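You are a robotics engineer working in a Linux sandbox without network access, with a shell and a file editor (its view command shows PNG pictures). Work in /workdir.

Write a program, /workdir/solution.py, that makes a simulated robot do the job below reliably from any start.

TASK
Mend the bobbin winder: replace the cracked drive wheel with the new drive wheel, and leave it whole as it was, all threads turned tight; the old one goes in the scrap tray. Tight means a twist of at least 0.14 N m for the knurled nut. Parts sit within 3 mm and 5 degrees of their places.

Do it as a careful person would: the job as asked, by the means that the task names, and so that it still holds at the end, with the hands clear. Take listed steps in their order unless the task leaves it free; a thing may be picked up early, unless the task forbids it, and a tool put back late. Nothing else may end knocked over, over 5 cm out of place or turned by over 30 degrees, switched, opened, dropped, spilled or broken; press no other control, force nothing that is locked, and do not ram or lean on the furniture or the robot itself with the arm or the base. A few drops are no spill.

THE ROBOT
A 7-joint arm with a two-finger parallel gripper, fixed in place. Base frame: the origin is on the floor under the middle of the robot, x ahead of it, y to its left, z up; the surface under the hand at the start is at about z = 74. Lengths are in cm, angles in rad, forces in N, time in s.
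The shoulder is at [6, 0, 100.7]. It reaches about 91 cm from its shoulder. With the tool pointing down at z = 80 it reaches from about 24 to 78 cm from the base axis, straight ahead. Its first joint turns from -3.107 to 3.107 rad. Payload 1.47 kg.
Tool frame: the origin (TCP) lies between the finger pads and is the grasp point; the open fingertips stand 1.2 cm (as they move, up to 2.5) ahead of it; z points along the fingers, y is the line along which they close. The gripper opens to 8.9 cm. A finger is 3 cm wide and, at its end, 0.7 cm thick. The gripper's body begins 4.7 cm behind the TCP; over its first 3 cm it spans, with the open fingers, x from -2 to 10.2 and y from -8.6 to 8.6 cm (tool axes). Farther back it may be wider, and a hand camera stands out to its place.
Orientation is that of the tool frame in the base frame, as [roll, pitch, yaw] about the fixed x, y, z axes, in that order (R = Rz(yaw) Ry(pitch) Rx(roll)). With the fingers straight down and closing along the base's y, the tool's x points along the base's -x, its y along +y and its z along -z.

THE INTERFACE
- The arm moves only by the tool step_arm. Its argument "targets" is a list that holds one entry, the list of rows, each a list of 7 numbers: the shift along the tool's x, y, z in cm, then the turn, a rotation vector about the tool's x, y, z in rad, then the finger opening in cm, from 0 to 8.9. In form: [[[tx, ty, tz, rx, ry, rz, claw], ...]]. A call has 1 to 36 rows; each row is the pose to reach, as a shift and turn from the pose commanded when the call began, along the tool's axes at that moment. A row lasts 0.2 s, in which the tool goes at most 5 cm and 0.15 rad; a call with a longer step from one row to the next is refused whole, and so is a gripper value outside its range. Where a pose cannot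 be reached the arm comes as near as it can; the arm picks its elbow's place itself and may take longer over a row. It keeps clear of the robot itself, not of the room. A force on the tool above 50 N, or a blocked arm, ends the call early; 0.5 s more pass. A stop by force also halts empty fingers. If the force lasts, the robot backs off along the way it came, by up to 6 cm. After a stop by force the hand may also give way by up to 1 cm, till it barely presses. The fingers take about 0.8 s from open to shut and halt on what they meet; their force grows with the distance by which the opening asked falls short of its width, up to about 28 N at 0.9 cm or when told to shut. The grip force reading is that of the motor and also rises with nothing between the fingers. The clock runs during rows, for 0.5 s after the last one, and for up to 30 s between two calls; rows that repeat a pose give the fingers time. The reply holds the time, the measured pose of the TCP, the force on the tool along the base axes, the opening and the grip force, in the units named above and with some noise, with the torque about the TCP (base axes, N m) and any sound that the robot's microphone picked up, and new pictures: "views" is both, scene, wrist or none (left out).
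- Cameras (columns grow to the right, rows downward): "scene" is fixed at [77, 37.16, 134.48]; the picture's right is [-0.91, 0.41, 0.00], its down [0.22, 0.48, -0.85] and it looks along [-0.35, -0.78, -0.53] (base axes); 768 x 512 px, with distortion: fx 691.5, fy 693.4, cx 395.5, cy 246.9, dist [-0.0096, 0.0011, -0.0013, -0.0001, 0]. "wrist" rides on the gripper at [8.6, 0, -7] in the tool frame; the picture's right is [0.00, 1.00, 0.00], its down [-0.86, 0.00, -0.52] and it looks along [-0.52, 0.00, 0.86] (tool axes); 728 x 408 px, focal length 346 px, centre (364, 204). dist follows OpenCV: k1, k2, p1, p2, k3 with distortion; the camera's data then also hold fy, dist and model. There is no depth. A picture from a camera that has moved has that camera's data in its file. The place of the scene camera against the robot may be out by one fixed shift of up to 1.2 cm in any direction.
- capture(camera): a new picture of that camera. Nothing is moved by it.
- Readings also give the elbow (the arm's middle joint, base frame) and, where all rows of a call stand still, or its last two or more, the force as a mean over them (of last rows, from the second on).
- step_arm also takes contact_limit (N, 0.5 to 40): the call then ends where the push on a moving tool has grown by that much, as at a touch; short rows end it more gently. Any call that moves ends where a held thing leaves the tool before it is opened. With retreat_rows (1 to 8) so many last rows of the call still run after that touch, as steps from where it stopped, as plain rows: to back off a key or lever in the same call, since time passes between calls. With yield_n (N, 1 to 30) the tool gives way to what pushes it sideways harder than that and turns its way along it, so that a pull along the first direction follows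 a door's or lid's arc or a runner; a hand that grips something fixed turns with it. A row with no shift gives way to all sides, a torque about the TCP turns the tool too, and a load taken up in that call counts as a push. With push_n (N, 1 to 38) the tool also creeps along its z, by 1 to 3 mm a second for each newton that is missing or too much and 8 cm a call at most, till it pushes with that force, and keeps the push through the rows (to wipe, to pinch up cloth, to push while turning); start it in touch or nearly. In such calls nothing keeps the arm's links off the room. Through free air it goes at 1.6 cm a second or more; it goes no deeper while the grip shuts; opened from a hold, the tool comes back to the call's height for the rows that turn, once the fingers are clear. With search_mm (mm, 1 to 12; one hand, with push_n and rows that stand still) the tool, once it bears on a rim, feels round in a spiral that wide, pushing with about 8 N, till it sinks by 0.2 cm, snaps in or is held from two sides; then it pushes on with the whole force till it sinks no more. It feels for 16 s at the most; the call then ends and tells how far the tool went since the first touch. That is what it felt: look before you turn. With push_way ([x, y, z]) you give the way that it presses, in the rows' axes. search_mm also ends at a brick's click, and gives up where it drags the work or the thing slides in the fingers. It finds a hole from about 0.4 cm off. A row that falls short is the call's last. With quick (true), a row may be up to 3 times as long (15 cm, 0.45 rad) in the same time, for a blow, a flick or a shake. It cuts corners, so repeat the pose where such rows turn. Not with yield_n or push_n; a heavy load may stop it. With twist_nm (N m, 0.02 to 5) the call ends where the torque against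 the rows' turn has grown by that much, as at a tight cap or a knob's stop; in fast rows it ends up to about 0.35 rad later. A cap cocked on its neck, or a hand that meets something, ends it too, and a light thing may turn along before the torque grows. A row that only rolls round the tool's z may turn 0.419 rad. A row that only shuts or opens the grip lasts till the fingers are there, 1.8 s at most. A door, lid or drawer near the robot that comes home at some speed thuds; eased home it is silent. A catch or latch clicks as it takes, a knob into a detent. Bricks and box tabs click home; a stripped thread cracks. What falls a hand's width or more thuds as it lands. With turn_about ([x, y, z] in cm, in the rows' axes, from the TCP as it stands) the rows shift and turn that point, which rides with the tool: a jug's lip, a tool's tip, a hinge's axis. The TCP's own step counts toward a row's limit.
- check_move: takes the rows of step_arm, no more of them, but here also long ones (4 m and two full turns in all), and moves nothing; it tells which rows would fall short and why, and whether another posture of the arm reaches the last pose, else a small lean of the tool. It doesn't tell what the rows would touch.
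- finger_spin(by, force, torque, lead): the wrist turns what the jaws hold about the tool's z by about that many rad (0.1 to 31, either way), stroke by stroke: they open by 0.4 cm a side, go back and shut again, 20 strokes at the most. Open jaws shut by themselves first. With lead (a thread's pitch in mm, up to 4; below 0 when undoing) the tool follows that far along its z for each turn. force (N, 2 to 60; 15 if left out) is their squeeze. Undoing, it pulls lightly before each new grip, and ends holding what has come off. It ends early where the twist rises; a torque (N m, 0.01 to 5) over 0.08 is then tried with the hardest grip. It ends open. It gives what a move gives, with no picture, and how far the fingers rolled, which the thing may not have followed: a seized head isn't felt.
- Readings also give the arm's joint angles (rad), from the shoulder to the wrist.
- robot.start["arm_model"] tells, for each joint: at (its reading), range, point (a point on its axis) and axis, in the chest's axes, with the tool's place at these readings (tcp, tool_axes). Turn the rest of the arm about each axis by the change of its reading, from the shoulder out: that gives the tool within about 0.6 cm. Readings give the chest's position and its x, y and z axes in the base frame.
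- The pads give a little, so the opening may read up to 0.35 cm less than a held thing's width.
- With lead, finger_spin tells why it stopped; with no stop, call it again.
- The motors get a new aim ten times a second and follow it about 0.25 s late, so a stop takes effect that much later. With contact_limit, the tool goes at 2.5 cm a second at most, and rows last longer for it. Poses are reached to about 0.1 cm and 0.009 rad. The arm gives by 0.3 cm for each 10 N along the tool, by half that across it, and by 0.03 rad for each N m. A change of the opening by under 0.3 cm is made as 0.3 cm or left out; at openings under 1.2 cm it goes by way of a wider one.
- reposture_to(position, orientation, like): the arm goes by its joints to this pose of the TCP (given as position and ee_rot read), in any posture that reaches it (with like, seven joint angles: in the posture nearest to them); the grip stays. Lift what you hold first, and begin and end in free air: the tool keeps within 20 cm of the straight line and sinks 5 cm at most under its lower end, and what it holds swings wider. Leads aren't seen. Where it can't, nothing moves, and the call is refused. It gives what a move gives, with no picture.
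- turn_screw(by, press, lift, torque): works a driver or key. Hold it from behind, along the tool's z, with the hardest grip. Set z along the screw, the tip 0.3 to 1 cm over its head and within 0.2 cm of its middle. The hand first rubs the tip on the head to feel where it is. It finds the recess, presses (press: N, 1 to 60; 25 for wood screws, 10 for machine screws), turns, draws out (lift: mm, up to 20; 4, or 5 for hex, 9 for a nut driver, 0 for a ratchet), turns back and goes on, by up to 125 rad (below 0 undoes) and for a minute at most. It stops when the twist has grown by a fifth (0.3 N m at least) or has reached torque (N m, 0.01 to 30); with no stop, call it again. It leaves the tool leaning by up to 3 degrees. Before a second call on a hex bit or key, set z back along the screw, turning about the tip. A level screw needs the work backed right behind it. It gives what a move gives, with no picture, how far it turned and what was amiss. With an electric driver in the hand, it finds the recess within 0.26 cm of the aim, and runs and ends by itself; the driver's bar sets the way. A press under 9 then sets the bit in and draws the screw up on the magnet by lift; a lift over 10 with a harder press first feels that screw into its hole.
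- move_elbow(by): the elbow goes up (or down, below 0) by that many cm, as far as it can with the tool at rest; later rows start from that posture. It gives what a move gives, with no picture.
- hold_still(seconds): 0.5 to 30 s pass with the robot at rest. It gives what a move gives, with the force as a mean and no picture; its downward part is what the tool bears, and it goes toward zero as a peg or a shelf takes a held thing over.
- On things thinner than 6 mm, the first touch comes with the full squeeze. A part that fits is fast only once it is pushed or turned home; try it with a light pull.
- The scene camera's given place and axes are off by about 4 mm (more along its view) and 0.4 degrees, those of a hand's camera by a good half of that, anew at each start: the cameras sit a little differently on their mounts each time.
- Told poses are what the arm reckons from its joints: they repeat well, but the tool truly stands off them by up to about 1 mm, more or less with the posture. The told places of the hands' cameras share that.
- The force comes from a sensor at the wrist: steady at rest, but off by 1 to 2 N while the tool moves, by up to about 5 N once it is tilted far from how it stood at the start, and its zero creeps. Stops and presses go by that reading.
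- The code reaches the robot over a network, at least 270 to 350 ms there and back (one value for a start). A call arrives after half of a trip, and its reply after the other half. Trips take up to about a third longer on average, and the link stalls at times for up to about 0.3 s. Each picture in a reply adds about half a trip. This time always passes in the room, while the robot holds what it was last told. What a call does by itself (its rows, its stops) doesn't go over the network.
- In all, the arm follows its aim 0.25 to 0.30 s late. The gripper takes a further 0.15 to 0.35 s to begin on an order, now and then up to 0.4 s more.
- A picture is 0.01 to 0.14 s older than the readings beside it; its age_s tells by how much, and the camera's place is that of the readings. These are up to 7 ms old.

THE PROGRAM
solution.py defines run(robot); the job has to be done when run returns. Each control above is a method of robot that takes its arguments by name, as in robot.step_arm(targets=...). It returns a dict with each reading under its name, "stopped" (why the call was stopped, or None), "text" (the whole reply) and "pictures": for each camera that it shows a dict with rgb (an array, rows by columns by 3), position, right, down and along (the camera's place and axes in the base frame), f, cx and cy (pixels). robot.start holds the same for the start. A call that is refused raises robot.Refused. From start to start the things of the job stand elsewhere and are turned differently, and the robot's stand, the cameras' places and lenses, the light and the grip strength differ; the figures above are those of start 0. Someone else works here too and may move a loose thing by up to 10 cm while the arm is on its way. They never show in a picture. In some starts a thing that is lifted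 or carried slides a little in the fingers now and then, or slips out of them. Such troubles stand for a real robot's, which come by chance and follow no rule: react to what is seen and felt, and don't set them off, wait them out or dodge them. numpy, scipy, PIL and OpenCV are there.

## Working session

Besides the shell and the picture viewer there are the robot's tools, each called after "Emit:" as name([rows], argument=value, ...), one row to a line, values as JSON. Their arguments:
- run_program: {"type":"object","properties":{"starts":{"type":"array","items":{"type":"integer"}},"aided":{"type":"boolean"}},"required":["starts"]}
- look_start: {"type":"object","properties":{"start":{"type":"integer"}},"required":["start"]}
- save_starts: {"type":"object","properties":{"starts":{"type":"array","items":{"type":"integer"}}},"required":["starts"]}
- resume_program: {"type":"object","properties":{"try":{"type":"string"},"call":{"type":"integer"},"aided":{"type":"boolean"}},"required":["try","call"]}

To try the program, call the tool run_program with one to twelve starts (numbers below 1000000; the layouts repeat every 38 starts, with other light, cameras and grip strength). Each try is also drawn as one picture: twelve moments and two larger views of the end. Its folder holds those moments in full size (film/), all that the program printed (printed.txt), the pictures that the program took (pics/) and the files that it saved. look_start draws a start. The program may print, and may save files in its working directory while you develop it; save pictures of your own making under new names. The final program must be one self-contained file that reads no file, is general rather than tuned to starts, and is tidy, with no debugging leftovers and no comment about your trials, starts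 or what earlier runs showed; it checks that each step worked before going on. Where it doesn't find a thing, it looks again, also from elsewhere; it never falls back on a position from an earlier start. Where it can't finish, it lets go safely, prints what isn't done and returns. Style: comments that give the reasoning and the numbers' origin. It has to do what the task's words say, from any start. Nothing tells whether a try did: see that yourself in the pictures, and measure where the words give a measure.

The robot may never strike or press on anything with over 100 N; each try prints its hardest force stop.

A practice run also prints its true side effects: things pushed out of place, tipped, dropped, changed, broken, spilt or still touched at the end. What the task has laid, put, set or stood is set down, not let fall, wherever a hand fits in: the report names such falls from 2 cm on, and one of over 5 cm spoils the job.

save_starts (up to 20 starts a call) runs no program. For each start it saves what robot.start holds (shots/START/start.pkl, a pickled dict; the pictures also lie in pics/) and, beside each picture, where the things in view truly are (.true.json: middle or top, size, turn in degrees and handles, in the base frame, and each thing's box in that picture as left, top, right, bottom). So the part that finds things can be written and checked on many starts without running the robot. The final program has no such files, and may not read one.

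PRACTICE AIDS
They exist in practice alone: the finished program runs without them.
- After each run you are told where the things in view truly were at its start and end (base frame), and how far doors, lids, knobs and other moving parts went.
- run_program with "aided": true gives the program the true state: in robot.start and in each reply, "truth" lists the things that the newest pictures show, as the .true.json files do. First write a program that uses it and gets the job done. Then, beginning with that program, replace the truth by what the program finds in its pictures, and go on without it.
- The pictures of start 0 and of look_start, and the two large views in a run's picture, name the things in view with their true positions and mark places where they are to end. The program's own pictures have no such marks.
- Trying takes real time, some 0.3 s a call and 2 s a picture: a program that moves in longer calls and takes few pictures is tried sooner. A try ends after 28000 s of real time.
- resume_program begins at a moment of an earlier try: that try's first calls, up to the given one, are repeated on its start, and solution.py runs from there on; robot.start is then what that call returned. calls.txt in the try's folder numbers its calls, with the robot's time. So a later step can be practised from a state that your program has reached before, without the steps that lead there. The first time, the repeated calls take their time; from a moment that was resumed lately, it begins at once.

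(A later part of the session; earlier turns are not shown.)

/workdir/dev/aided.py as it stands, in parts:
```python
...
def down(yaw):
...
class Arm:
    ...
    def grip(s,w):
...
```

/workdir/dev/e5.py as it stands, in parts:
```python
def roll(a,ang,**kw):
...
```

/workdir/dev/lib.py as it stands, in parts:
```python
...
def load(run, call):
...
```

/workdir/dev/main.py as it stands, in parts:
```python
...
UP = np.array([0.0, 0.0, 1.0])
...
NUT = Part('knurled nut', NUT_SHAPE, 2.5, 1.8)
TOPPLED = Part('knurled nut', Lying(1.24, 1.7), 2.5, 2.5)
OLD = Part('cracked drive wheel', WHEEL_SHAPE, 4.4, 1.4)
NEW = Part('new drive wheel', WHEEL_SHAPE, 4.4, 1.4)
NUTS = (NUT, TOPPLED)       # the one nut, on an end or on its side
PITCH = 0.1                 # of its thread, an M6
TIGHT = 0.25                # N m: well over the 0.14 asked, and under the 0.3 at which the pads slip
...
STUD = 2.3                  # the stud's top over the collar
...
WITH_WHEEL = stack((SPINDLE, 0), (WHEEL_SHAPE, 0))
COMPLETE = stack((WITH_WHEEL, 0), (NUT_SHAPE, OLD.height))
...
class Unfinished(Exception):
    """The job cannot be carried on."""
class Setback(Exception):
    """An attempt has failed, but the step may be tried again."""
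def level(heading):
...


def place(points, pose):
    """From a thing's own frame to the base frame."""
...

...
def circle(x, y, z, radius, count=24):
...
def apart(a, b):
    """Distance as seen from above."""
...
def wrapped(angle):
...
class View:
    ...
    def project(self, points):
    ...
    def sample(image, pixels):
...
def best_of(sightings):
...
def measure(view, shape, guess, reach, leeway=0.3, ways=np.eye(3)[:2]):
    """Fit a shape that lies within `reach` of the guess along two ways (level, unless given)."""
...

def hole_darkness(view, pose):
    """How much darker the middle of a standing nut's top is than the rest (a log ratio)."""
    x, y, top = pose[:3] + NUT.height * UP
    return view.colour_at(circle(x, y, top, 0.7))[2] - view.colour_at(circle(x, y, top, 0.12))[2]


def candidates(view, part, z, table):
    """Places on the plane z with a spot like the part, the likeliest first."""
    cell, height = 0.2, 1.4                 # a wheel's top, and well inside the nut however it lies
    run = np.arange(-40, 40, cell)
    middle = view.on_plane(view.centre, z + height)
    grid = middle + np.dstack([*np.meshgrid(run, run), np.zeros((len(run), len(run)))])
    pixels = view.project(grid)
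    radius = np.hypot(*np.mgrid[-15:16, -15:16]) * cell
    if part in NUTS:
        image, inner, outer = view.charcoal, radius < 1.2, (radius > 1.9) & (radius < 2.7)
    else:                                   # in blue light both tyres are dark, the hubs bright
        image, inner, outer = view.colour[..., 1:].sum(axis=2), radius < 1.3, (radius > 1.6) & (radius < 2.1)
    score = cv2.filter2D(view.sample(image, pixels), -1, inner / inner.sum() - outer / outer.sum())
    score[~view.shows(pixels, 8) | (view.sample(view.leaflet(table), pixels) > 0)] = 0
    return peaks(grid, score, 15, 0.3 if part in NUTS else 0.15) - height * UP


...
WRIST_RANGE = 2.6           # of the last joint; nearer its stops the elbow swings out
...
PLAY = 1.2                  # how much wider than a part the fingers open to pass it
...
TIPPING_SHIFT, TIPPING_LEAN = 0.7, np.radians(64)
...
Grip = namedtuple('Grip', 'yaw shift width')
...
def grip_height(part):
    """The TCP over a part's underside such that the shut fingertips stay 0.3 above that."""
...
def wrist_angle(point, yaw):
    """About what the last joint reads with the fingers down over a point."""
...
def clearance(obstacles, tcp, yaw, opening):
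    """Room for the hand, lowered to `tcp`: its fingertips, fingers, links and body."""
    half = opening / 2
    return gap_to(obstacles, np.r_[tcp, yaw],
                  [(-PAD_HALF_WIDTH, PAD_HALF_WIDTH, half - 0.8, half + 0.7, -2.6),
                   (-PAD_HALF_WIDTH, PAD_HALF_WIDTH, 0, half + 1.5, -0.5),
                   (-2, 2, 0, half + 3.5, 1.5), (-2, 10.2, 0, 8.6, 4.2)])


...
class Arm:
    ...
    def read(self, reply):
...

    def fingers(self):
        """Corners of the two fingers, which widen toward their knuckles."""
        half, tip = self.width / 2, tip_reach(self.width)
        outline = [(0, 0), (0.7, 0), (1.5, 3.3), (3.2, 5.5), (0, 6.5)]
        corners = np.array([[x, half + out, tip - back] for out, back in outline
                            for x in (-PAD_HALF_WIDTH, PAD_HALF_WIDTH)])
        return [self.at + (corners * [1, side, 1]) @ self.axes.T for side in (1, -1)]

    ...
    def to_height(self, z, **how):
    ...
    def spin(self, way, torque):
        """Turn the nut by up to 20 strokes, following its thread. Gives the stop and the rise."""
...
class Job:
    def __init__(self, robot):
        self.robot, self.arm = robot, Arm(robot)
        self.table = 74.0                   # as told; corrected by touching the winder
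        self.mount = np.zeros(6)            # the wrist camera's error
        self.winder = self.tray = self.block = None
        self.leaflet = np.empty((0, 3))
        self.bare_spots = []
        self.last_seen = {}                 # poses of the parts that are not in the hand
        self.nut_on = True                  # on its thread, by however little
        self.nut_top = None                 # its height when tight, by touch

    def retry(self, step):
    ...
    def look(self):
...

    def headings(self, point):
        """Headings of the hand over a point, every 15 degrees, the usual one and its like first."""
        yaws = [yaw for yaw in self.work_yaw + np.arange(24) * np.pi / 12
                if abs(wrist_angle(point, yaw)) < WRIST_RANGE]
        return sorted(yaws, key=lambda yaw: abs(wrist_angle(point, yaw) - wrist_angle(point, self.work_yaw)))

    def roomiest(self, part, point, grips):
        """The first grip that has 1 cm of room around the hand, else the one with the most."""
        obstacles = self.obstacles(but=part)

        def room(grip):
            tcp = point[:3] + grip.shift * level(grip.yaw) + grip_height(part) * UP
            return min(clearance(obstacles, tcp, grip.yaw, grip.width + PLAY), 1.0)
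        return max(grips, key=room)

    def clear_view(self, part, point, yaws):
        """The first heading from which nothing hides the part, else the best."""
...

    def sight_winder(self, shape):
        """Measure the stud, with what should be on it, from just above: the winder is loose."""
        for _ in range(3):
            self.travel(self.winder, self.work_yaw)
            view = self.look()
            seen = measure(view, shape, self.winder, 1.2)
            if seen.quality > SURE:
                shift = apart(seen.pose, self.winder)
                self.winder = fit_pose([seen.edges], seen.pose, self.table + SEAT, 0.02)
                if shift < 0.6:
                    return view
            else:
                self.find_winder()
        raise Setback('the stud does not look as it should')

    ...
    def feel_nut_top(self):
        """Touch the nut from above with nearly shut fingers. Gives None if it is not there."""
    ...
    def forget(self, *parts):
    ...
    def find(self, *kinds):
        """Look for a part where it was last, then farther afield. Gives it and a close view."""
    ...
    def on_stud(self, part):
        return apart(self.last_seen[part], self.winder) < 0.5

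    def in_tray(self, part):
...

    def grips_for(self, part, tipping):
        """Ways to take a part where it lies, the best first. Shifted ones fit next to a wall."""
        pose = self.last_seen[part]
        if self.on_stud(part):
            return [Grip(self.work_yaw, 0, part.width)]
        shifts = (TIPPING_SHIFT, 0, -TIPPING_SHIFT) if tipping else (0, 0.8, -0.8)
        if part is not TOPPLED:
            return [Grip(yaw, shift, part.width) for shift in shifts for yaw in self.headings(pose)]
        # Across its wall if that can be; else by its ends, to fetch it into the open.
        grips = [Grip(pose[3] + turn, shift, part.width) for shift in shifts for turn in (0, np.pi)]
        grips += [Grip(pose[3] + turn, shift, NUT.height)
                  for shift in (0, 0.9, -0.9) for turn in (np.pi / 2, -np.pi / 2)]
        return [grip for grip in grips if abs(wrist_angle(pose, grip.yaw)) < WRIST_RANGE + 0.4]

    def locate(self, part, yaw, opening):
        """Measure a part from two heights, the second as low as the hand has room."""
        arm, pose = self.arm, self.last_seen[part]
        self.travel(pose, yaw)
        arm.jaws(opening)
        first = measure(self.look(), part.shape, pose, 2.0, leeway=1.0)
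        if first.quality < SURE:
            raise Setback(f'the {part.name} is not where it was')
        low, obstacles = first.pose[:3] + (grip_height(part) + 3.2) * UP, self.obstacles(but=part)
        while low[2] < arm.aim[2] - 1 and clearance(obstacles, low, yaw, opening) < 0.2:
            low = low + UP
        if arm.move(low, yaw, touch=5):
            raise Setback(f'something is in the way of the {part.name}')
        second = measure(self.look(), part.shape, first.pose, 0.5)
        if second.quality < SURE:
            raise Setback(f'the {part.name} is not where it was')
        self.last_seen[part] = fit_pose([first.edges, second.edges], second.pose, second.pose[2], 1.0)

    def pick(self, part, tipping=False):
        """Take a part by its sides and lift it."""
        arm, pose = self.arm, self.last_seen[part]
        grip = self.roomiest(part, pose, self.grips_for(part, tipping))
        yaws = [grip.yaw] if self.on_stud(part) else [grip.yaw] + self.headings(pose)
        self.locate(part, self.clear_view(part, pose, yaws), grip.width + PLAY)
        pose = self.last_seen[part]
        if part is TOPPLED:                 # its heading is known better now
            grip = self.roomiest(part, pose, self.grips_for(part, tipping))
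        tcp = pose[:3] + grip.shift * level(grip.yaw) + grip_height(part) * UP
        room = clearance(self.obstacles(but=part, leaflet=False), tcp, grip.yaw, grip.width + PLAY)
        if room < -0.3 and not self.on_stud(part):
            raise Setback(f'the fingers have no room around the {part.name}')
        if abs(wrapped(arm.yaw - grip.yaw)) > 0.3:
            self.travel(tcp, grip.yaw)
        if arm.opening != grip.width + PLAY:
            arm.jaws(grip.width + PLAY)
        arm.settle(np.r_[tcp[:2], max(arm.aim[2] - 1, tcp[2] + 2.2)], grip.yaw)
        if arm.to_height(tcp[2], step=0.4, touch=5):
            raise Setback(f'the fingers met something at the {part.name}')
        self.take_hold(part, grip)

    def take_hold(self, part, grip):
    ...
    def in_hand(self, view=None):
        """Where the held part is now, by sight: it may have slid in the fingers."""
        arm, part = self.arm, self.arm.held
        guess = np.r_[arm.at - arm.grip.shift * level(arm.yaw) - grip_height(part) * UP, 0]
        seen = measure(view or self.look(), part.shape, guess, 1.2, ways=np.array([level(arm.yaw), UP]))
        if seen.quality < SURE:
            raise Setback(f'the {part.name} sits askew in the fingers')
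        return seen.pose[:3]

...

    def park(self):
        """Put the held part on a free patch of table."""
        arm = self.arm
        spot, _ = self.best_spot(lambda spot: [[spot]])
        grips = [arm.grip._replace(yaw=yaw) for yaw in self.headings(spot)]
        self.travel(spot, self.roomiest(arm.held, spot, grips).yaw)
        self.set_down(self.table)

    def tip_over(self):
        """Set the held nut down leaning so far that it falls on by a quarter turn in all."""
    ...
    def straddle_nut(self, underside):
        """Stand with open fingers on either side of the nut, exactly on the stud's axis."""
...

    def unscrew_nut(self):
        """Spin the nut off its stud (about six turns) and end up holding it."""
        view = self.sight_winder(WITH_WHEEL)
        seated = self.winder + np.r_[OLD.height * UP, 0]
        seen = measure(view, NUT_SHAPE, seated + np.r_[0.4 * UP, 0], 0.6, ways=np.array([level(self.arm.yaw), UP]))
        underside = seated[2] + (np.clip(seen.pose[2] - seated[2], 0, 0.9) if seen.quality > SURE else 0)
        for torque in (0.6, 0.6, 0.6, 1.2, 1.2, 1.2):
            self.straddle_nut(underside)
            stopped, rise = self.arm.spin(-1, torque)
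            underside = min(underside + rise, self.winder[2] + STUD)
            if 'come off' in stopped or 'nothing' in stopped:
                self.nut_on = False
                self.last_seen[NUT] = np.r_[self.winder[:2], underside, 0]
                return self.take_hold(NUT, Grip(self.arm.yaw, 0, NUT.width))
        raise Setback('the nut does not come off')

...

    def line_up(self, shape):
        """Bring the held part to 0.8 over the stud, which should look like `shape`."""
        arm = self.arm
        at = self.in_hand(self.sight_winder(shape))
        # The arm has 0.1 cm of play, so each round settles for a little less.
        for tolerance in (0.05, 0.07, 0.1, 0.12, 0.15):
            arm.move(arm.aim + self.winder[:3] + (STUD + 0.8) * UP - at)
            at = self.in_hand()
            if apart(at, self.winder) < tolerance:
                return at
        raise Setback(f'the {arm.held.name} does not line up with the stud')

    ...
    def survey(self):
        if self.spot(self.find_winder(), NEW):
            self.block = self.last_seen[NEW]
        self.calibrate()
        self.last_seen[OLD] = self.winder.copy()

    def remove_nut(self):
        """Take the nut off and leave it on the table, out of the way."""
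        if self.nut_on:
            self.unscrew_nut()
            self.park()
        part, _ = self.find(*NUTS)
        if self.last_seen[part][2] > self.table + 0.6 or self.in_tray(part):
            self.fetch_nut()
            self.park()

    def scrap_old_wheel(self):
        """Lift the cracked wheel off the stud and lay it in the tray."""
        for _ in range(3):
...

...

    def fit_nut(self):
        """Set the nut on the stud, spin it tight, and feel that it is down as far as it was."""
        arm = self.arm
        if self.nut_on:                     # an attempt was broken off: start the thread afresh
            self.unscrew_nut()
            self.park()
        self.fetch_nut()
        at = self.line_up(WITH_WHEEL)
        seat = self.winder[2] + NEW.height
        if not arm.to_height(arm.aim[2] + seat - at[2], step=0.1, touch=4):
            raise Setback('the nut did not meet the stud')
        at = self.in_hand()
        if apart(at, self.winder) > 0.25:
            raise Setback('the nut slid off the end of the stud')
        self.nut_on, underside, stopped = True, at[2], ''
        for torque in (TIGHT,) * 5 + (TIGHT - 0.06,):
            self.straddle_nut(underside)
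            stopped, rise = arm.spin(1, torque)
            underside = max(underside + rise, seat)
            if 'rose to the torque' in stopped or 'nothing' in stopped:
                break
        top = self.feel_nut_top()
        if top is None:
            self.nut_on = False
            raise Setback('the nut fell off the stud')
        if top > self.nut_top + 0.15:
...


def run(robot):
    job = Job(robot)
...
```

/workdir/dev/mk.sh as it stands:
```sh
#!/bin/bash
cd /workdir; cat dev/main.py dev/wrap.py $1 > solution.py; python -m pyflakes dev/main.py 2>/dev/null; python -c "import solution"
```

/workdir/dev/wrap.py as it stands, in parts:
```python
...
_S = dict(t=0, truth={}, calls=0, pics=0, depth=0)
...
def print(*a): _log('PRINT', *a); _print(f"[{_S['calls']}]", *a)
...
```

```bash
cd /workdir && python - <<'EOF'
s=open('dev/main.py').read()
def rep(a,b,n=1):
    global s
    assert s.count(a)==n,(a,s.count(a)); s=s.replace(a,b)
def between(a,b,new):
    global s
    i=s.index(a); j=s.index(b,i); s=s[:i]+new+s[j:]
between("def hole_darkness","def candidates",'''def hole_darkness(view, part, pose):
    """How much darker the middle of the nut's top (lying: its +x end) is than the rest of it."""
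    def light(radius):
        ring = circle(0, 0, NUT.height / 2, radius)
        points = (ring if part is NUT else np.roll(ring, 1, axis=1)) + part.height / 2 * UP
        return view.sample(view.colour, view.project(place(points, pose)))[:, 2]
    return np.median(light(0.75)) - light(0.15).min()


''')
rep("half + 0.7, -2.6)","half + 0.7, -2.35)")
rep("""        self.nut_on = True                  # on its thread, by however little
        self.nut_top = None                 # its height when tight, by touch
""","""        self.nut_top = None                 # the nut's height when tight, by touch
""")
between("    def headings(self","    def roomiest",'''    def by_ease(self, point, yaws, limit=WRIST_RANGE):
        """Those headings that the hand can take over a point, the nearest to the usual first."""
        usual = wrist_angle(point, self.work_yaw)
        return sorted((yaw for yaw in yaws if abs(wrist_angle(point, yaw)) < limit),
                      key=lambda yaw: abs(wrist_angle(point, yaw) - usual))

    def headings(self, point):
        """Headings to choose from, every 15 degrees; over the stud there is only the usual one."""
        count = 1 if apart(point, self.winder) < 0.5 else 24
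        return self.by_ease(point, self.work_yaw + np.arange(count) * np.pi / 12, np.pi if count == 1 else WRIST_RANGE)

''')
rep("""    def sight_winder(self, shape):
        \"\"\"Measure the stud, with what should be on it, from just above: the winder is loose.\"\"\"""",
"""    def sight_winder(self, *shapes):
        \"\"\"Measure the stud, with what should be on it, from just above: the winder is loose.\"\"\"""")
rep("            seen = measure(view, shape, self.winder, 1.2)\n","            seen = best_of(measure(view, shape, self.winder, 1.2) for shape in shapes)\n")
rep("        return apart(self.last_seen[part], self.winder) < 0.5\n","        return part in self.last_seen and apart(self.last_seen[part], self.winder) < 0.5\n")
between("    def grips_for(self","    def locate",'''    def grips_for(self, part, tipping):
        """Ways to take a part where it lies, the best first. Shifted ones fit next to a wall."""
        pose = self.last_seen[part]
        shifts = (TIPPING_SHIFT, 0, -TIPPING_SHIFT) if tipping else (0,) if self.on_stud(part) else (0, 0.8, -0.8)
        if part is not TOPPLED:
            return [Grip(yaw, shift, part.width) for shift in shifts for yaw in self.headings(pose)]
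        # Across its wall if that can be; else by its ends, to fetch it into the open.
        along, across = (self.by_ease(pose, pose[3] + turn + np.array([0, np.pi]), WRIST_RANGE + 0.4)
                         for turn in (0, np.pi / 2))
        return ([Grip(yaw, shift, NUT.width) for shift in shifts for yaw in along]
                + [Grip(yaw, shift, NUT.height) for shift in (0, 0.9, -0.9) for yaw in across])

''')
rep("""        yaws = [grip.yaw] if self.on_stud(part) else [grip.yaw] + self.headings(pose)
        self.locate(part, self.clear_view(part, pose, yaws), grip.width + PLAY)
""","""        self.locate(part, self.clear_view(part, pose, [grip.yaw] + self.headings(pose)), grip.width + PLAY)
""")
rep("""        arm, part = self.arm, self.arm.held
        guess = np.r_[arm.at - arm.grip.shift * level(arm.yaw) - grip_height(part) * UP, 0]
        seen = measure(view or self.look(), part.shape, guess, 1.2, ways=np.array([level(arm.yaw), UP]))
""","""        arm, part = self.arm, self.arm.held
        ways = np.array([level(arm.yaw), UP])
        seen = measure(view or self.look(), part.shape, arm.held_pose(), 1.2, ways=ways)
""")
rep("""    def fingers(self):
""","""    def held_pose(self):
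        \"\"\"Where the held part is if it has not slid.\"\"\"
        return np.r_[self.at - self.grip.shift * level(self.yaw) - grip_height(self.held) * UP, self.yaw]

    def fingers(self):
""")
rep("""    def park(self):
        \"\"\"Put the held part on a free patch of table.\"\"\"
""","""    def park(self, turn=0.0):
        \"\"\"Put the held part on a free patch of table, turned from the usual heading if asked.\"\"\"
""")
rep("""        grips = [arm.grip._replace(yaw=yaw) for yaw in self.headings(spot)]
""","""        yaws = sorted(self.headings(spot), key=lambda yaw: abs(wrapped(yaw - self.work_yaw - turn)))
        grips = [arm.grip._replace(yaw=yaw) for yaw in yaws]
""")
between("    def unscrew_nut(self","    def line_up",'''    def spin_nut(self, way, torque):
        """One spell of turning the nut on (1) or off (-1). Gives the reason why it stopped."""
        underside = self.last_seen[NUT][2]
        self.straddle_nut(underside)
        stopped, rise = self.arm.spin(way, torque)
        if 'shut on nothing' in stopped:
            self.forget(NUT)
            raise Setback('the nut is gone from the stud')
        self.note_nut_at(underside + rise)
        return stopped

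    def note_nut_at(self, underside):
        z = np.clip(underside, self.winder[2] + OLD.height, self.winder[2] + STUD)
        self.last_seen[NUT] = np.r_[self.winder[:2], z, 0]

    def unscrew_nut(self):
        """Spin the nut off its stud and end up holding it. Its six turns take three spells."""
        self.sight_winder(COMPLETE, WITH_WHEEL)
        for torque in (0.6, 0.6, 0.6, 1.2, 1.2, 1.2):
            if 'come off' in self.spin_nut(-1, torque):
                return self.take_hold(NUT, Grip(self.arm.yaw, 0, NUT.width))
        raise Setback('the nut does not come off')

    def fetch_nut(self):
        """End up holding the nut with its hole down, wherever and however it lies."""
        arm = self.arm
        for _ in range(8):                  # out of a corner, turned round, and two quarter turns
            if not self.on_stud(NUT):
                part, view = self.find(*NUTS)
            if self.on_stud(NUT):           # it may have caught the thread, so never just pull
                return self.unscrew_nut()
            if part is NUT and hole_darkness(view, NUT, self.last_seen[NUT]) < HOLE:
                return self.pick(NUT)
            self.pick(part, tipping=True)
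            if arm.grip[1:] != (TIPPING_SHIFT, NUT.width):
                self.park()
            elif part is TOPPLED and hole_darkness(self.look(), part, arm.held_pose()) > HOLE:
                self.park(turn=np.pi)       # tipping lifts the camera's side, which must be the closed end
            else:
                self.tip_over()
        raise Setback('the nut will not stand on its open end')

''')
rep("""        self.last_seen[OLD] = self.winder.copy()

""","""        self.last_seen[OLD] = self.winder.copy()
        self.note_nut_at(self.nut_top - NUT.height)
        if not self.bare_spots:
            raise Setback('there is no free place to put the nut')

""")
between("    def remove_nut(self","    def scrap_old_wheel",'''    def remove_nut(self):
        """Take the nut off and leave it on the table, out of the way."""
        for _ in range(3):
            if not self.on_stud(NUT):
                part, _ = self.find(*NUTS)
                if self.last_seen[part][2] < self.table + 0.6 and not self.in_tray(part):
                    return
            self.fetch_nut()
            self.park()
        raise Setback('the nut does not stay on the table')

''')
between("    def fit_nut(self","def run(robot)",'''    def fit_nut(self):
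        """Set the nut on the stud, spin it tight, and feel that it is down as far as it was."""
        arm = self.arm
        self.fetch_nut()                    # off the stud again, if an attempt has failed there
        at = self.line_up(WITH_WHEEL)
        if not arm.to_height(arm.aim[2] + self.winder[2] + NEW.height - at[2], step=0.1, touch=4):
            raise Setback('the nut did not meet the stud')
        at = self.in_hand()
        if apart(at, self.winder) > 0.25:
            raise Setback('the nut slid off the end of the stud')
        self.note_nut_at(at[2])
        # Three spells take it down. The last try asks for less, in case the pads slip early.
        tight = any('rose to the torque' in self.spin_nut(1, torque) for torque in [TIGHT] * 5 + [0.19])
        top = self.feel_nut_top()
        if top is None:
            self.forget(NUT)
            raise Setback('the nut is gone from the stud')
        self.note_nut_at(top - NUT.height)
        if top > self.nut_top + 0.15:
            raise Setback('the nut is not down on the wheel')
        if not tight:
            raise Setback('the nut does not come tight')


''')
rep("PITCH = 0.1 ","HOLE = 0.25                 # least darkness of its hole\nPITCH = 0.1 ")
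open('dev/main.py','w').write(s)
EOF
cat > dev/x_flip.py <<'EOF'

# dev test of the righting: turn the nut over on purpose after it has been parked
_rn = Job.remove_nut
def remove_nut(self):
    _rn(self)
    if not _S.get('flipped'):
        _S['flipped'] = True
        self.pick(NUT, tipping=True); self.tip_over()
        part, view = self.find(*NUTS)
        if part is TOPPLED and self.robot.start['position'][0] * 100 % 2 > 1:
            self.pick(part, tipping=True); hole_darkness(self.look(), part, self.arm.held_pose()); self.tip_over()
        self.fetch_nut(); self.park()
        raise Unfinished('test over')
Job.remove_nut = remove_nut
EOF
dev/mk.sh dev/x_flip.py
```

```text
(no output)
```

Emit:
run_program(starts=[109,114,116,117], aided=true)

```text
start 109: the program ran to its end; ended at 766 s after 264 calls; force stops 0; side effects: none; picture: runs/017_start109/film.png
truly, at the start (base frame, cm): new drive wheel middle [48.3, -24.4, 76.8], turned -33.0 degrees; knurled nut middle [46.3, -39.2, 82.5], turned -135.0 degrees; cracked drive wheel middle [46.3, -39.2, 80.9], turned -135.0 degrees; winder scrap top [23.6, -52.8, 74.4], turned -163.0 degrees; scrap tray middle [23.6, -52.8, 75.5], turned -163.0 degrees
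truly, at the end (base frame, cm): new drive wheel middle [46.4, -39.2, 80.9], turned -30.0 degrees; knurled nut middle [46.3, -39.2, 82.5], turned -36.0 degrees; cracked drive wheel middle [23.6, -52.9, 75.1], turned -135.0 degrees; winder scrap top [23.6, -52.8, 74.4], turned -163.0 degrees; bobbin winder middle [42.8, -42.8, 79.0], turned -135.0 degrees; peg block middle [48.4, -24.4, 75.3], turned -123.0 degrees; scrap tray middle [23.6, -52.8, 75.5], turned -163.0 degrees; leaflet middle [65.3, -65.9, 87.3], turned -127.0 degrees
[71] Setback: the knurled nut slipped out of the fingers.
[263] The new wheel is on, the nut is tight and the cracked wheel is in the scrap tray.

start 114: the program ran to its end; ended at 423 s after 163 calls; force stops 0; side effects: none; picture: runs/017_start114/film.png
truly, at the start (base frame, cm): new drive wheel middle [51.3, -13.1, 76.8], turned -73.0 degrees; knurled nut middle [49.9, -28.6, 82.5], turned -135.0 degrees; cracked drive wheel middle [49.9, -28.6, 80.9], turned -135.0 degrees; winder scrap top [32.4, -44.8, 74.4], turned -132.0 degrees; peg block middle [51.3, -13.1, 75.3], turned -163.0 degrees
truly, at the end (base frame, cm): new drive wheel middle [51.3, -13.1, 76.8], turned -73.0 degrees; knurled nut middle [20.7, -37.2, 74.9], turned -70.0 degrees; cracked drive wheel middle [49.9, -28.6, 80.9], turned -135.0 degrees; winder scrap top [32.4, -44.8, 74.4], turned -132.0 degrees; scrap tray middle [32.4, -44.8, 75.5], turned -132.0 degrees; bobbin winder middle [46.3, -32.2, 79.0], turned -135.0 degrees
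[103] Setback: the knurled nut slipped out of the fingers.
[130] Setback: the fingers have no room around the knurled nut.
[144] Setback: the knurled nut is not where it was.
[163] Stopped, as the knurled nut is not to be seen. Not done: taking the nut off, scrapping the cracked wheel, fitting the new wheel, tightening the nut.

start 116: the program ran to its end; ended at 580 s after 173 calls; force stops 0; side effects: none; picture: runs/017_start116/film.png
truly, at the start (base frame, cm): new drive wheel middle [51.7, -18.2, 76.8], turned -50.0 degrees; knurled nut middle [53.4, -32.2, 82.5], turned -135.0 degrees; cracked drive wheel middle [53.4, -32.2, 80.9], turned -135.0 degrees; winder scrap top [35.4, -53.2, 74.4], turned -141.0 degrees; peg block middle [51.7, -18.2, 75.3], turned -140.0 degrees
truly, at the end (base frame, cm): new drive wheel middle [53.3, -32.1, 80.9], turned -50.0 degrees; knurled nut middle [53.3, -32.1, 82.5], turned 118.0 degrees; cracked drive wheel middle [35.4, -53.3, 75.1], turned -135.0 degrees; winder scrap top [35.4, -53.2, 74.4], turned -141.0 degrees; bobbin winder middle [49.8, -35.6, 79.0], turned -135.0 degrees; leaflet middle [67.8, -45.3, 87.3], turned -136.0 degrees; peg block middle [51.6, -18.1, 75.3], turned -140.0 degrees; scrap tray middle [35.4, -53.2, 75.5], turned -141.0 degrees
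[63] Setback: the knurled nut is not where it was.
[173] The new wheel is on, the nut is tight and the cracked wheel is in the scrap tray.

start 117: the program ran to its end; ended at 769 s after 287 calls; force stops 0; side effects: none; picture: runs/017_start117/film.png
truly, at the start (base frame, cm): new drive wheel middle [60.2, -20.1, 76.8], turned -78.0 degrees; knurled nut middle [49.9, -28.6, 82.5], turned -135.0 degrees; cracked drive wheel middle [49.9, -28.6, 80.9], turned -135.0 degrees; winder scrap top [32.2, -45.9, 74.4], turned -157.0 degrees; scrap tray middle [32.2, -45.9, 75.5], turned -157.0 degrees
truly, at the end (base frame, cm): new drive wheel middle [49.8, -28.6, 80.9], turned -82.0 degrees; knurled nut middle [49.8, -28.6, 82.5], turned -35.0 degrees; cracked drive wheel middle [32.3, -46.0, 75.1], turned -135.0 degrees; winder scrap top [32.2, -45.9, 74.4], turned -157.0 degrees; bobbin winder middle [46.3, -32.2, 79.0], turned -135.0 degrees; peg block middle [60.2, -20.2, 75.3], turned -168.0 degrees; leaflet middle [60.5, -56.0, 87.3], turned -151.0 degrees; scrap tray middle [32.2, -45.9, 75.5], turned -157.0 degrees
[125] Setback: the knurled nut slipped out of the fingers.
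[287] The new wheel is on, the nut is tight and the cracked wheel is in the scrap tray.
```

```bash
cd /workdir/runs && sed -n '/retry remove_nut/,$p' 017_start114/log.txt | grep -v "clear_view\|reposture" | cut -c1-210
```

```text
 29   46.8 retry remove_nut
 29   46.8   fetch_nut
 29   46.8     unscrew_nut
 29   46.8       sight_winder COMPLETE WITH_WHEEL
 32   48.9         measure COMPLETE = [ 49.93 -28.58  80.27   3.93] q0.96
 32   48.9         measure WITH_WHEEL = [ 49.94 -28.57  80.25   3.93] q0.80
 38  123.9       > finger_spin [49.93, -28.66, 84.85] w 3.81 F [0.1, 0.3, 0.0] Tz 0.02  fingers rolled: -17.628
 44  199.5       > finger_spin [49.84, -28.64, 85.03] w 3.81 F [0.1, -0.1, 0.0] Tz 0.01  fingers rolled: -17.628
 48  216.0       > finger_spin [49.89, -28.74, 85.69] w 2.53 F [0.1, -0.3, -0.1] Tz 0.01 it has come off its thread and is still held fingers rolled: -4.538
 50  219.6   park
 50  219.6     roomiest = grip(225,0,2.5)
 53  226.2     set_down 74.06
 55  233.8       > step_arm [38.49, -19.31, 77.47] w 2.5 F [-0.1, -0.1, 0.4] Tz 0.01 stopped in row 8: touch by as much as was asked; the commanded pose now lies on the ro
 57  237.2   find knurled toppled
 59  239.7     > move_elbow [38.48, -19.28, 90.05] w 3.39 F [0.1, 0.1, -0.2] Tz 0.02  out of reach, approached as far as the arm can: row 1
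 63  244.0     part_in knurled [ 38.48 -19.26  74.15  -0.  ] q0.97   true [ 38.4 -19.4  74. ] tilt 0
 63  244.0   find = (knurled, view)   true [ 38.4 -19.4  74. ] tilt 0
 63  244.0   pick knurled
 63  244.0     roomiest = grip(225,0.7,2.5)
 63  244.0     locate knurled 3.93 3.70
 67  249.1       measure nut = [ 38.47 -19.33  74.24  -0.  ] q0.99
 69  254.1       measure nut = [ 38.38 -19.41  74.22  -0.15] q0.91
 73  262.1   tip_over
 77  270.6     set_down 74.06
 79  279.0       > step_arm [38.39, -19.26, 76.91] w 2.5 F [0.4, -1.0, 0.6] Tz 0.16 stopped in row 12: touch by as much as was asked; the commanded pose now lies on the r
 82  285.3   find knurled toppled
 87  292.2     part_in knurled None   true [ 38.4 -18.8  74.3] tilt 90
 87  292.2     part_in toppled [ 38.48 -18.68  74.07   0.58] q0.91   true [ 38.4  -18.8   73.95] tilt 90
 87  292.2   find = (toppled, view)   true [ 38.4 -18.8  74.3] tilt 90
 87  292.2   fetch_nut
 87  292.2     find knurled toppled
 90  296.5       part_in knurled None   true [ 38.4 -18.8  74.3] tilt 90
 90  296.5       part_in toppled [ 38.49 -18.7   74.08   0.57] q0.89   true [ 38.4  -18.8   73.95] tilt 90
 90  296.5     find = (toppled, view)   true [ 38.4 -18.8  74.3] tilt 90
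 90  296.5     pick toppled
 90  296.5       roomiest = grip(213,0.7,2.5)
 90  296.5       locate toppled 3.72 3.70
 94  302.9         measure shape = [ 38.49 -18.72  74.14   0.58] q0.88
 96  308.1         measure shape = [ 38.53 -18.72  74.     0.55] q0.70
 96  308.1       roomiest = grip(212,0.7,2.5)
101  316.0     hole_darkness = 0.03
101  316.0     tip_over
103  321.1       > step_arm [37.91, -19.14, 89.05] w 0.0 F [0.2, -0.1, -0.2] Tz 0.02 stopped in row 10: the held thing left the tool; the commanded pose is now the measured one heard: thud
103  321.1   PRINT Setback: the knurled nut slipped out of the fingers.
103  321.1   free_hand
104  322.9   find knurled toppled
104  322.9     overview [ 49.93 -28.58  80.26]
107  330.3     case_in = [ 46.4  -31.91  79.06   0.79]
107  330.3     part_in knurled None   true [ 20.7 -37.2  74. ] tilt 180
107  330.3     part_in toppled [ 59.44 -61.24  74.06   0.63] q0.79   true [ 20.7  -37.2   73.65] tilt 180
109  336.5     MOVED leaflet [72.1, -46.2, 87.3] [73.9, -49.3, 87.3]
111  337.7     part_in knurled None   true [ 20.7 -37.2  74. ] tilt 180
111  337.7     part_in toppled None   true [ 20.7  -37.2   73.65] tilt 180
111  337.7     overview [ 63.35 -37.3   80.26]
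114  344.5     case_in = [ 46.52 -32.09  79.06   0.79]
114  344.5     part_in knurled [ 47.74 -30.83  79.06   0.65] q0.84   true [ 20.7 -37.2  74. ] tilt 180
114  344.5     part_in toppled [ 48.16 -30.7   79.07   0.75] q0.74   true [ 20.7  -37.2   73.65] tilt 180
119  352.7     part_in knurled [ 47.39 -30.77  79.07  -0.  ] q0.81   true [ 20.7 -37.2  74. ] tilt 180
119  352.7     part_in toppled [ 20.93 -37.29  74.09  -0.05] q0.75   true [ 20.7  -37.2   73.65] tilt 180
119  352.7   find = (knurled, view)   true [ 20.7 -37.2  74. ] tilt 180
119  352.7   fetch_nut
119  352.7     find knurled toppled
123  359.6       part_in knurled [ 47.39 -31.2   79.04   0.29] q0.75   true [ 20.7 -37.2  74. ] tilt 180
123  359.6       part_in toppled None   true [ 20.7  -37.2   73.65] tilt 180
123  359.6     find = (knurled, view)   true [ 20.7 -37.2  74. ] tilt 180
123  359.6     hole_darkness = 0.49
123  359.6     pick knurled
123  359.6       roomiest = grip(240,0.7,2.5)
123  359.6       locate knurled 9.95 3.70
128  368.8         measure nut = [ 47.71 -30.85  79.18   0.29] q0.70
130  371.9         measure nut = [ 47.65 -30.93  79.39   0.29] q0.65
130  371.9   PRINT Setback: the fingers have no room around the knurled nut.
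130  371.9   free_hand
131  373.7   find knurled toppled
136  380.5     part_in knurled [ 47.29 -31.11  79.04  -0.07] q0.88   true [ 20.7 -37.2  74. ] tilt 180
136  380.5   find = (knurled, view)   true [ 20.7 -37.2  74. ] tilt 180
136  380.5   fetch_nut
136  380.5     find knurled toppled
140  386.9       part_in knurled [ 47.78 -31.    79.08  -0.  ] q0.74   true [ 20.7 -37.2  74. ] tilt 180
140  386.9       part_in toppled [ 64.57 -62.65  74.11   2.19] q0.76   true [ 20.7  -37.2   73.65] tilt 180
140  386.9     find = (toppled, view)   true [ 20.7 -37.2  74. ] tilt 180
140  386.9     pick toppled
140  386.9       roomiest = grip(216,0.9,1.8)
140  386.9       locate toppled 3.76 3.00
144  394.4         measure shape = [ 65.91 -64.27  73.74   2.31] q0.22
144  394.4   PRINT Setback: the knurled nut is not where it was.
144  394.4   free_hand
144  394.4   find knurled toppled
148  399.6     part_in knurled None   true [ 20.7 -37.2  74. ] tilt 180
148  399.6     part_in toppled None   true [ 20.7  -37.2   73.65] tilt 180
148  399.6     overview [ 64.57 -62.65  74.11]
151  406.2     case_in = [ 46.41 -32.18  79.06   0.79]
151  406.2     part_in knurled None   true [ 20.7 -37.2  74. ] tilt 180
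151  406.2     part_in toppled None   true [ 20.7  -37.2   73.65] tilt 180
151  406.2     overview [ 75.5  -74.34  74.11]
154  410.0     case_in = [ 46.38 -32.2   79.06   0.79]
154  410.0     part_in knurled None   true [ 20.7 -37.2  74. ] tilt 180
154  410.0     part_in toppled None   true [ 20.7  -37.2   73.65] tilt 180
154  410.0     overview [ 76.26 -51.73  74.11]
157  413.9     case_in = [ 46.8  -31.87  79.06   0.79]
157  413.9     part_in knurled None   true [ 20.7 -37.2  74. ] tilt 180
157  413.9     part_in toppled None   true [ 20.7  -37.2   73.65] tilt 180
157  413.9     overview [ 53.64 -50.97  74.11]
160  417.9     case_in = [ 46.36 -32.18  79.06   0.79]
160  417.9     part_in knurled None   true [ 20.7 -37.2  74. ] tilt 180
160  417.9     part_in toppled None   true [ 20.7  -37.2   73.65] tilt 180
160  417.9     overview [ 52.88 -73.58  74.11]
163  421.9     case_in = [ 46.29 -32.23  79.06   0.79]
163  421.9     part_in knurled None   true [ 20.7 -37.2  74. ] tilt 180
163  421.9     part_in toppled None   true [ 20.7  -37.2   73.65] tilt 180
163  421.9 free_hand
163  421.9 PRINT Stopped, as the knurled nut is not to be seen. Not done: taking the nut off, scrapping the cracked wheel, fitting the new wheel, tightening the nut.
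```

```bash
cd /workdir/runs && for s in 109 117; do echo == $s; sed -n '/retry remove_nut/,$p' 017_start$s/log.txt | grep "part_in.*q\|hole\|PRINT\|tip_over\|park\|roomiest\|retry" | cut -c1-170; done
```

```text
== 109
 29   43.5 retry remove_nut
 47  216.9   park
 47  216.9     roomiest = grip(225,0,2.5)
 58  240.8     part_in knurled [ 34.42 -29.69  74.05   0.  ] q0.99   true [ 34.4 -29.7  74. ] tilt 0
 58  240.8     roomiest = grip(225,0.7,2.5)
 68  259.0   tip_over
 71  264.1   PRINT Setback: the knurled nut slipped out of the fingers.
 75  272.6     part_in knurled [ 33.42 -19.42  74.05  -0.  ] q0.68   true [ 33.2 -19.3  74. ] tilt 180
 75  272.6     part_in toppled [ 33.35 -19.61  74.04   1.24] q0.79   true [ 33.2  -19.3   73.65] tilt 180
 80  281.3     part_in toppled [ 33.34 -19.53  74.02   0.06] q0.64   true [ 33.2  -19.3   73.65] tilt 180
 80  281.3 retry scrap_old_wheel
 83  286.9     part_in cracked [ 46.35 -39.33  80.25   0.  ] q0.96   true [ 46.3 -39.2  80.2] tilt 0
 83  286.9     roomiest = grip(225,0,4.4)
 94  304.9     roomiest = grip(225,0,4.4)
106  328.8     part_in cracked [ 23.55 -52.94  74.6    0.  ] q0.95   true [ 23.6 -52.9  74.4] tilt 0
106  328.8 retry fit_new_wheel
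109  335.1     part_in new [ 48.35 -24.44  76.19   0.  ] q0.95   true [ 48.3 -24.4  76.1] tilt 0
109  335.1     roomiest = grip(225,0,4.4)
135  377.2     part_in new [ 46.36 -39.32  80.3   -0.  ] q0.96   true [ 46.4 -39.2  80.2] tilt 0
135  377.2 retry fit_nut
140  387.0       part_in toppled [ 33.42 -19.38  74.05   0.53] q0.66   true [ 33.2  -19.3   73.65] tilt 180
144  394.1       part_in knurled [ 33.31 -19.35  74.22   0.  ] q0.67   true [ 33.2 -19.3  74. ] tilt 180
144  394.1       part_in toppled [ 33.2  -19.32  74.05   1.5 ] q0.61   true [ 33.2  -19.3   73.65] tilt 180
144  394.1     hole_darkness = 2.01
144  394.1       roomiest = grip(225,0.7,2.5)
155  414.4     tip_over
169  445.0       part_in toppled [ 32.86 -27.85  73.74   0.34] q0.99   true [ 32.7  -27.9   73.95] tilt 90
169  445.0       roomiest = grip(199,0.7,2.5)
176  458.1       roomiest = grip(198,0.7,2.5)
184  469.5     hole_darkness = 0.98
184  469.5     park
184  469.5       roomiest = grip(405,0.7,2.5)
200  498.6       part_in toppled [ 34.33 -30.28  74.02   0.77] q0.89   true [ 34.3  -30.2   73.95] tilt 90
200  498.6       roomiest = grip(224,0.7,2.5)
206  510.1       roomiest = grip(224,0.7,2.5)
211  518.1     hole_darkness = 0.08
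211  518.1     tip_over
225  550.3       part_in knurled [ 33.28 -27.35  74.05   0.  ] q0.96   true [ 33.2 -27.3  74. ] tilt 0
225  550.3     hole_darkness = 0.02
225  550.3       roomiest = grip(225,0,2.5)
263  765.7 PRINT The new wheel is on, the nut is tight and the cracked wheel is in the scrap tray.
== 117
 28   40.3 retry remove_nut
 48  210.5   park
 48  210.5     roomiest = grip(225,0,2.5)
 59  233.2     part_in knurled [ 44.66 -14.94  74.05   0.  ] q0.81   true [ 44.5 -14.9  74. ] tilt 0
 59  233.2     roomiest = grip(225,0.7,2.5)
 69  251.2   tip_over
 83  278.2     part_in toppled [ 43.18 -12.17  73.96   0.9 ] q0.96   true [ 43.1  -12.2   73.95] tilt 90
 86  281.4       part_in toppled [ 43.19 -12.17  74.06   0.89] q0.84   true [ 43.1  -12.2   73.95] tilt 90
 86  281.4       roomiest = grip(231,0.7,2.5)
 92  291.9       roomiest = grip(231,0.7,2.5)
 97  299.2     hole_darkness = 1.39
 97  299.2     park
 97  299.2       roomiest = grip(405,0.7,2.5)
109  324.0       part_in toppled [ 44.21 -15.37  74.02   0.78] q0.89   true [ 44.1  -15.4   73.95] tilt 90
109  324.0       roomiest = grip(225,0.7,2.5)
115  334.1       roomiest = grip(223,0.7,2.5)
120  341.6     hole_darkness = 0.10
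120  341.6     tip_over
125  350.7   PRINT Setback: the knurled nut slipped out of the fingers.
131  360.9     part_in toppled [ 43.41 -10.23  74.     1.64] q1.00   true [ 43.1  -10.1   73.95] tilt 90
136  369.7     part_in toppled [ 43.28 -10.1   74.04   1.6 ] q0.88   true [ 43.1  -10.1   73.95] tilt 90
136  369.7 retry scrap_old_wheel
139  374.9     part_in cracked [ 49.93 -28.64  80.35  -0.  ] q0.96   true [ 49.9 -28.6  80.2] tilt 0
139  374.9     roomiest = grip(225,0,4.4)
152  395.0     roomiest = grip(225,0,4.4)
164  417.3     part_in cracked [ 32.38 -46.12  74.72   0.  ] q0.97   true [ 32.3 -46.   74.4] tilt 0
164  417.3 retry fit_new_wheel
167  423.4     part_in new [ 60.26 -20.14  76.33  -0.  ] q0.95   true [ 60.2 -20.1  76.1] tilt 0
167  423.4     roomiest = grip(225,0,4.4)
192  461.2     part_in new [ 49.9  -28.67  80.42   0.  ] q0.93   true [ 49.8 -28.6  80.2] tilt 0
192  461.2 retry fit_nut
195  466.0       part_in toppled [ 43.24 -10.11  74.06   1.59] q0.86   true [ 43.1  -10.1   73.95] tilt 90
195  466.0       roomiest = grip(271,0.7,2.5)
202  477.8       roomiest = grip(270,0.7,2.5)
207  485.1     hole_darkness = 1.24
207  485.1     park
207  485.1       roomiest = grip(405,0.7,2.5)
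219  510.0       part_in toppled [ 44.26 -15.34  74.04   0.77] q0.86   true [ 44.1  -15.4   73.95] tilt 90
219  510.0       roomiest = grip(224,0.7,2.5)
225  519.9       roomiest = grip(223,0.7,2.5)
230  527.4     hole_darkness = 0.09
230  527.4     tip_over
244  555.3       part_in knurled [ 43.16 -12.75  74.12  -0.  ] q0.89   true [ 43.  -12.7  74. ] tilt 0
244  555.3     hole_darkness = 0.04
244  555.3       roomiest = grip(225,0,2.5)
287  768.5 PRINT The new wheel is on, the nut is tight and the cracked wheel is in the scrap tray.
```

```bash
cd /workdir && python dev/lib.py /tmp/a.png 2 1 017_start114:107,119,140 017_start109:80,144,153 ; grep -h "^10[0-3] " runs/017_start114/joints.txt; grep -h "^6[7-9] \|^7[01] " runs/017_start109/joints.txt;  grep -h "^12[0-5] " runs/017_start117/joints.txt; grep -h "left the tool" runs/017*/log.txt | cut -c1-150; python - <<'EOF'
import sys; sys.path.insert(0,'dev')
import lib
print(lib.load('017_start114',107)[1]['truth']['leaflet'], lib.load('017_start109',80)[1]['truth']['leaflet'])
EOF
```

```text
100 step_arm [37.9, -19.08, 79.59] yaw 212 J [-0.97  0.01  0.43  2.6  -0.02  0.53  2.06] elbow [10.71, -3.01, 129.9]
102 step_arm [37.89, -19.05, 89.09] yaw 212 J [-1.01 -0.25  0.47  2.51  0.14  0.86  1.93] elbow [6.59, 3.5, 130.29]
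103 step_arm [37.91, -19.14, 89.05] yaw 35 J [-0.64 -0.22  0.1   2.51  0.02  0.85 -1.17] elbow [5.2, 1.19, 130.41]
67 step_arm [33.92, -30.21, 76.76] yaw 225 J [-0.73  0.2  -0.09  2.47  0.04  0.48  1.5 ] elbow [13.91, -7.7, 128.39]
68 step_arm [33.94, -30.16, 79.59] yaw 225 J [-0.72  0.12 -0.1   2.46  0.02  0.56  1.52] elbow [12.2, -6.21, 129.09]
69 step_arm [33.88, -30.12, 89.07] yaw 225 J [-0.71 -0.09 -0.12  2.38 -0.02  0.86  1.55] elbow [7.51, -2.11, 130.38]
70 step_arm [32.09, -27.72, 89.03] yaw 225 J [-0.7  -0.19 -0.11  2.48 -0.03  0.85  1.57] elbow [5.3, -0.1, 130.52]
71 step_arm [32.12, -27.71, 89.04] yaw 343 J [-0.49 -0.2  -0.32  2.48 -0.08  0.85 -0.46] elbow [4.4, -1.01, 130.38]
121 step_arm [43.65, -15.79, 89.05] yaw 223 J [-0.44 -0.1   0.04  2.38  0.01  0.86  1.98] elbow [8.19, -0.8, 130.39]
122 step_arm [43.45, -11.98, 89.0] yaw 223 J [-0.4  -0.15  0.09  2.44  0.02  0.85  2.06] elbow [7.01, 0.11, 130.49]
123 step_arm [43.54, -12.08, 89.04] yaw 231 J [-0.39 -0.14  0.07  2.43  0.02  0.85  1.93] elbow [7.1, -0.01, 130.4]
124 step_arm [43.55, -12.04, 89.09] yaw 231 J [-0.14  0.47  0.29  1.9  -0.77  1.78  2.69] elbow [23.8, -0.89, 124.5]
125 step_arm [43.51, -11.97, 86.59] yaw 231 J [-0.13  0.52  0.28  1.9  -0.77  1.75  2.73] elbow [25.0, -1.01, 123.63]
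 71  264.1     > step_arm [32.12, -27.71, 89.04] w 0.0 F [-0.6, -0.3, 0.2] Tz 0.01 stopped in row 7: the held thing left the tool; the commanded pose 
103  321.1       > step_arm [37.91, -19.14, 89.05] w 0.0 F [0.2, -0.1, -0.2] Tz 0.02 stopped in row 10: the held thing left the tool; the commanded po
125  350.7         > step_arm [43.51, -11.97, 86.59] w 0.0 F [-0.7, 0.0, 0.4] Tz 0.08 stopped in row 1: the held thing left the tool; the commanded po
{'name': 'leaflet', 'centre': [72.1, -46.2, 87.3], 'size': [42.0, 19.3, 26.5], 'yaw': -150.0, 'tilt': 0, 'foot_top_z': [74.0, 100.5]} {'name': 'leaflet', 'centre': [65.3, -65.9, 87.3], 'size': [42.0, 19.3, 26.5], 'yaw': -127.0, 'tilt': 0, 'foot_top_z': [74.0, 100.5]}Traceback (most recent call last):
  File "/workdir/dev/lib.py", line 26, in <module>
    r, cs = a.split(':'); c = caps(r); fs += [c[int(k)][0] for k in cs.split(',')]
                                              ~^^^^^^^^
KeyError: 153
```

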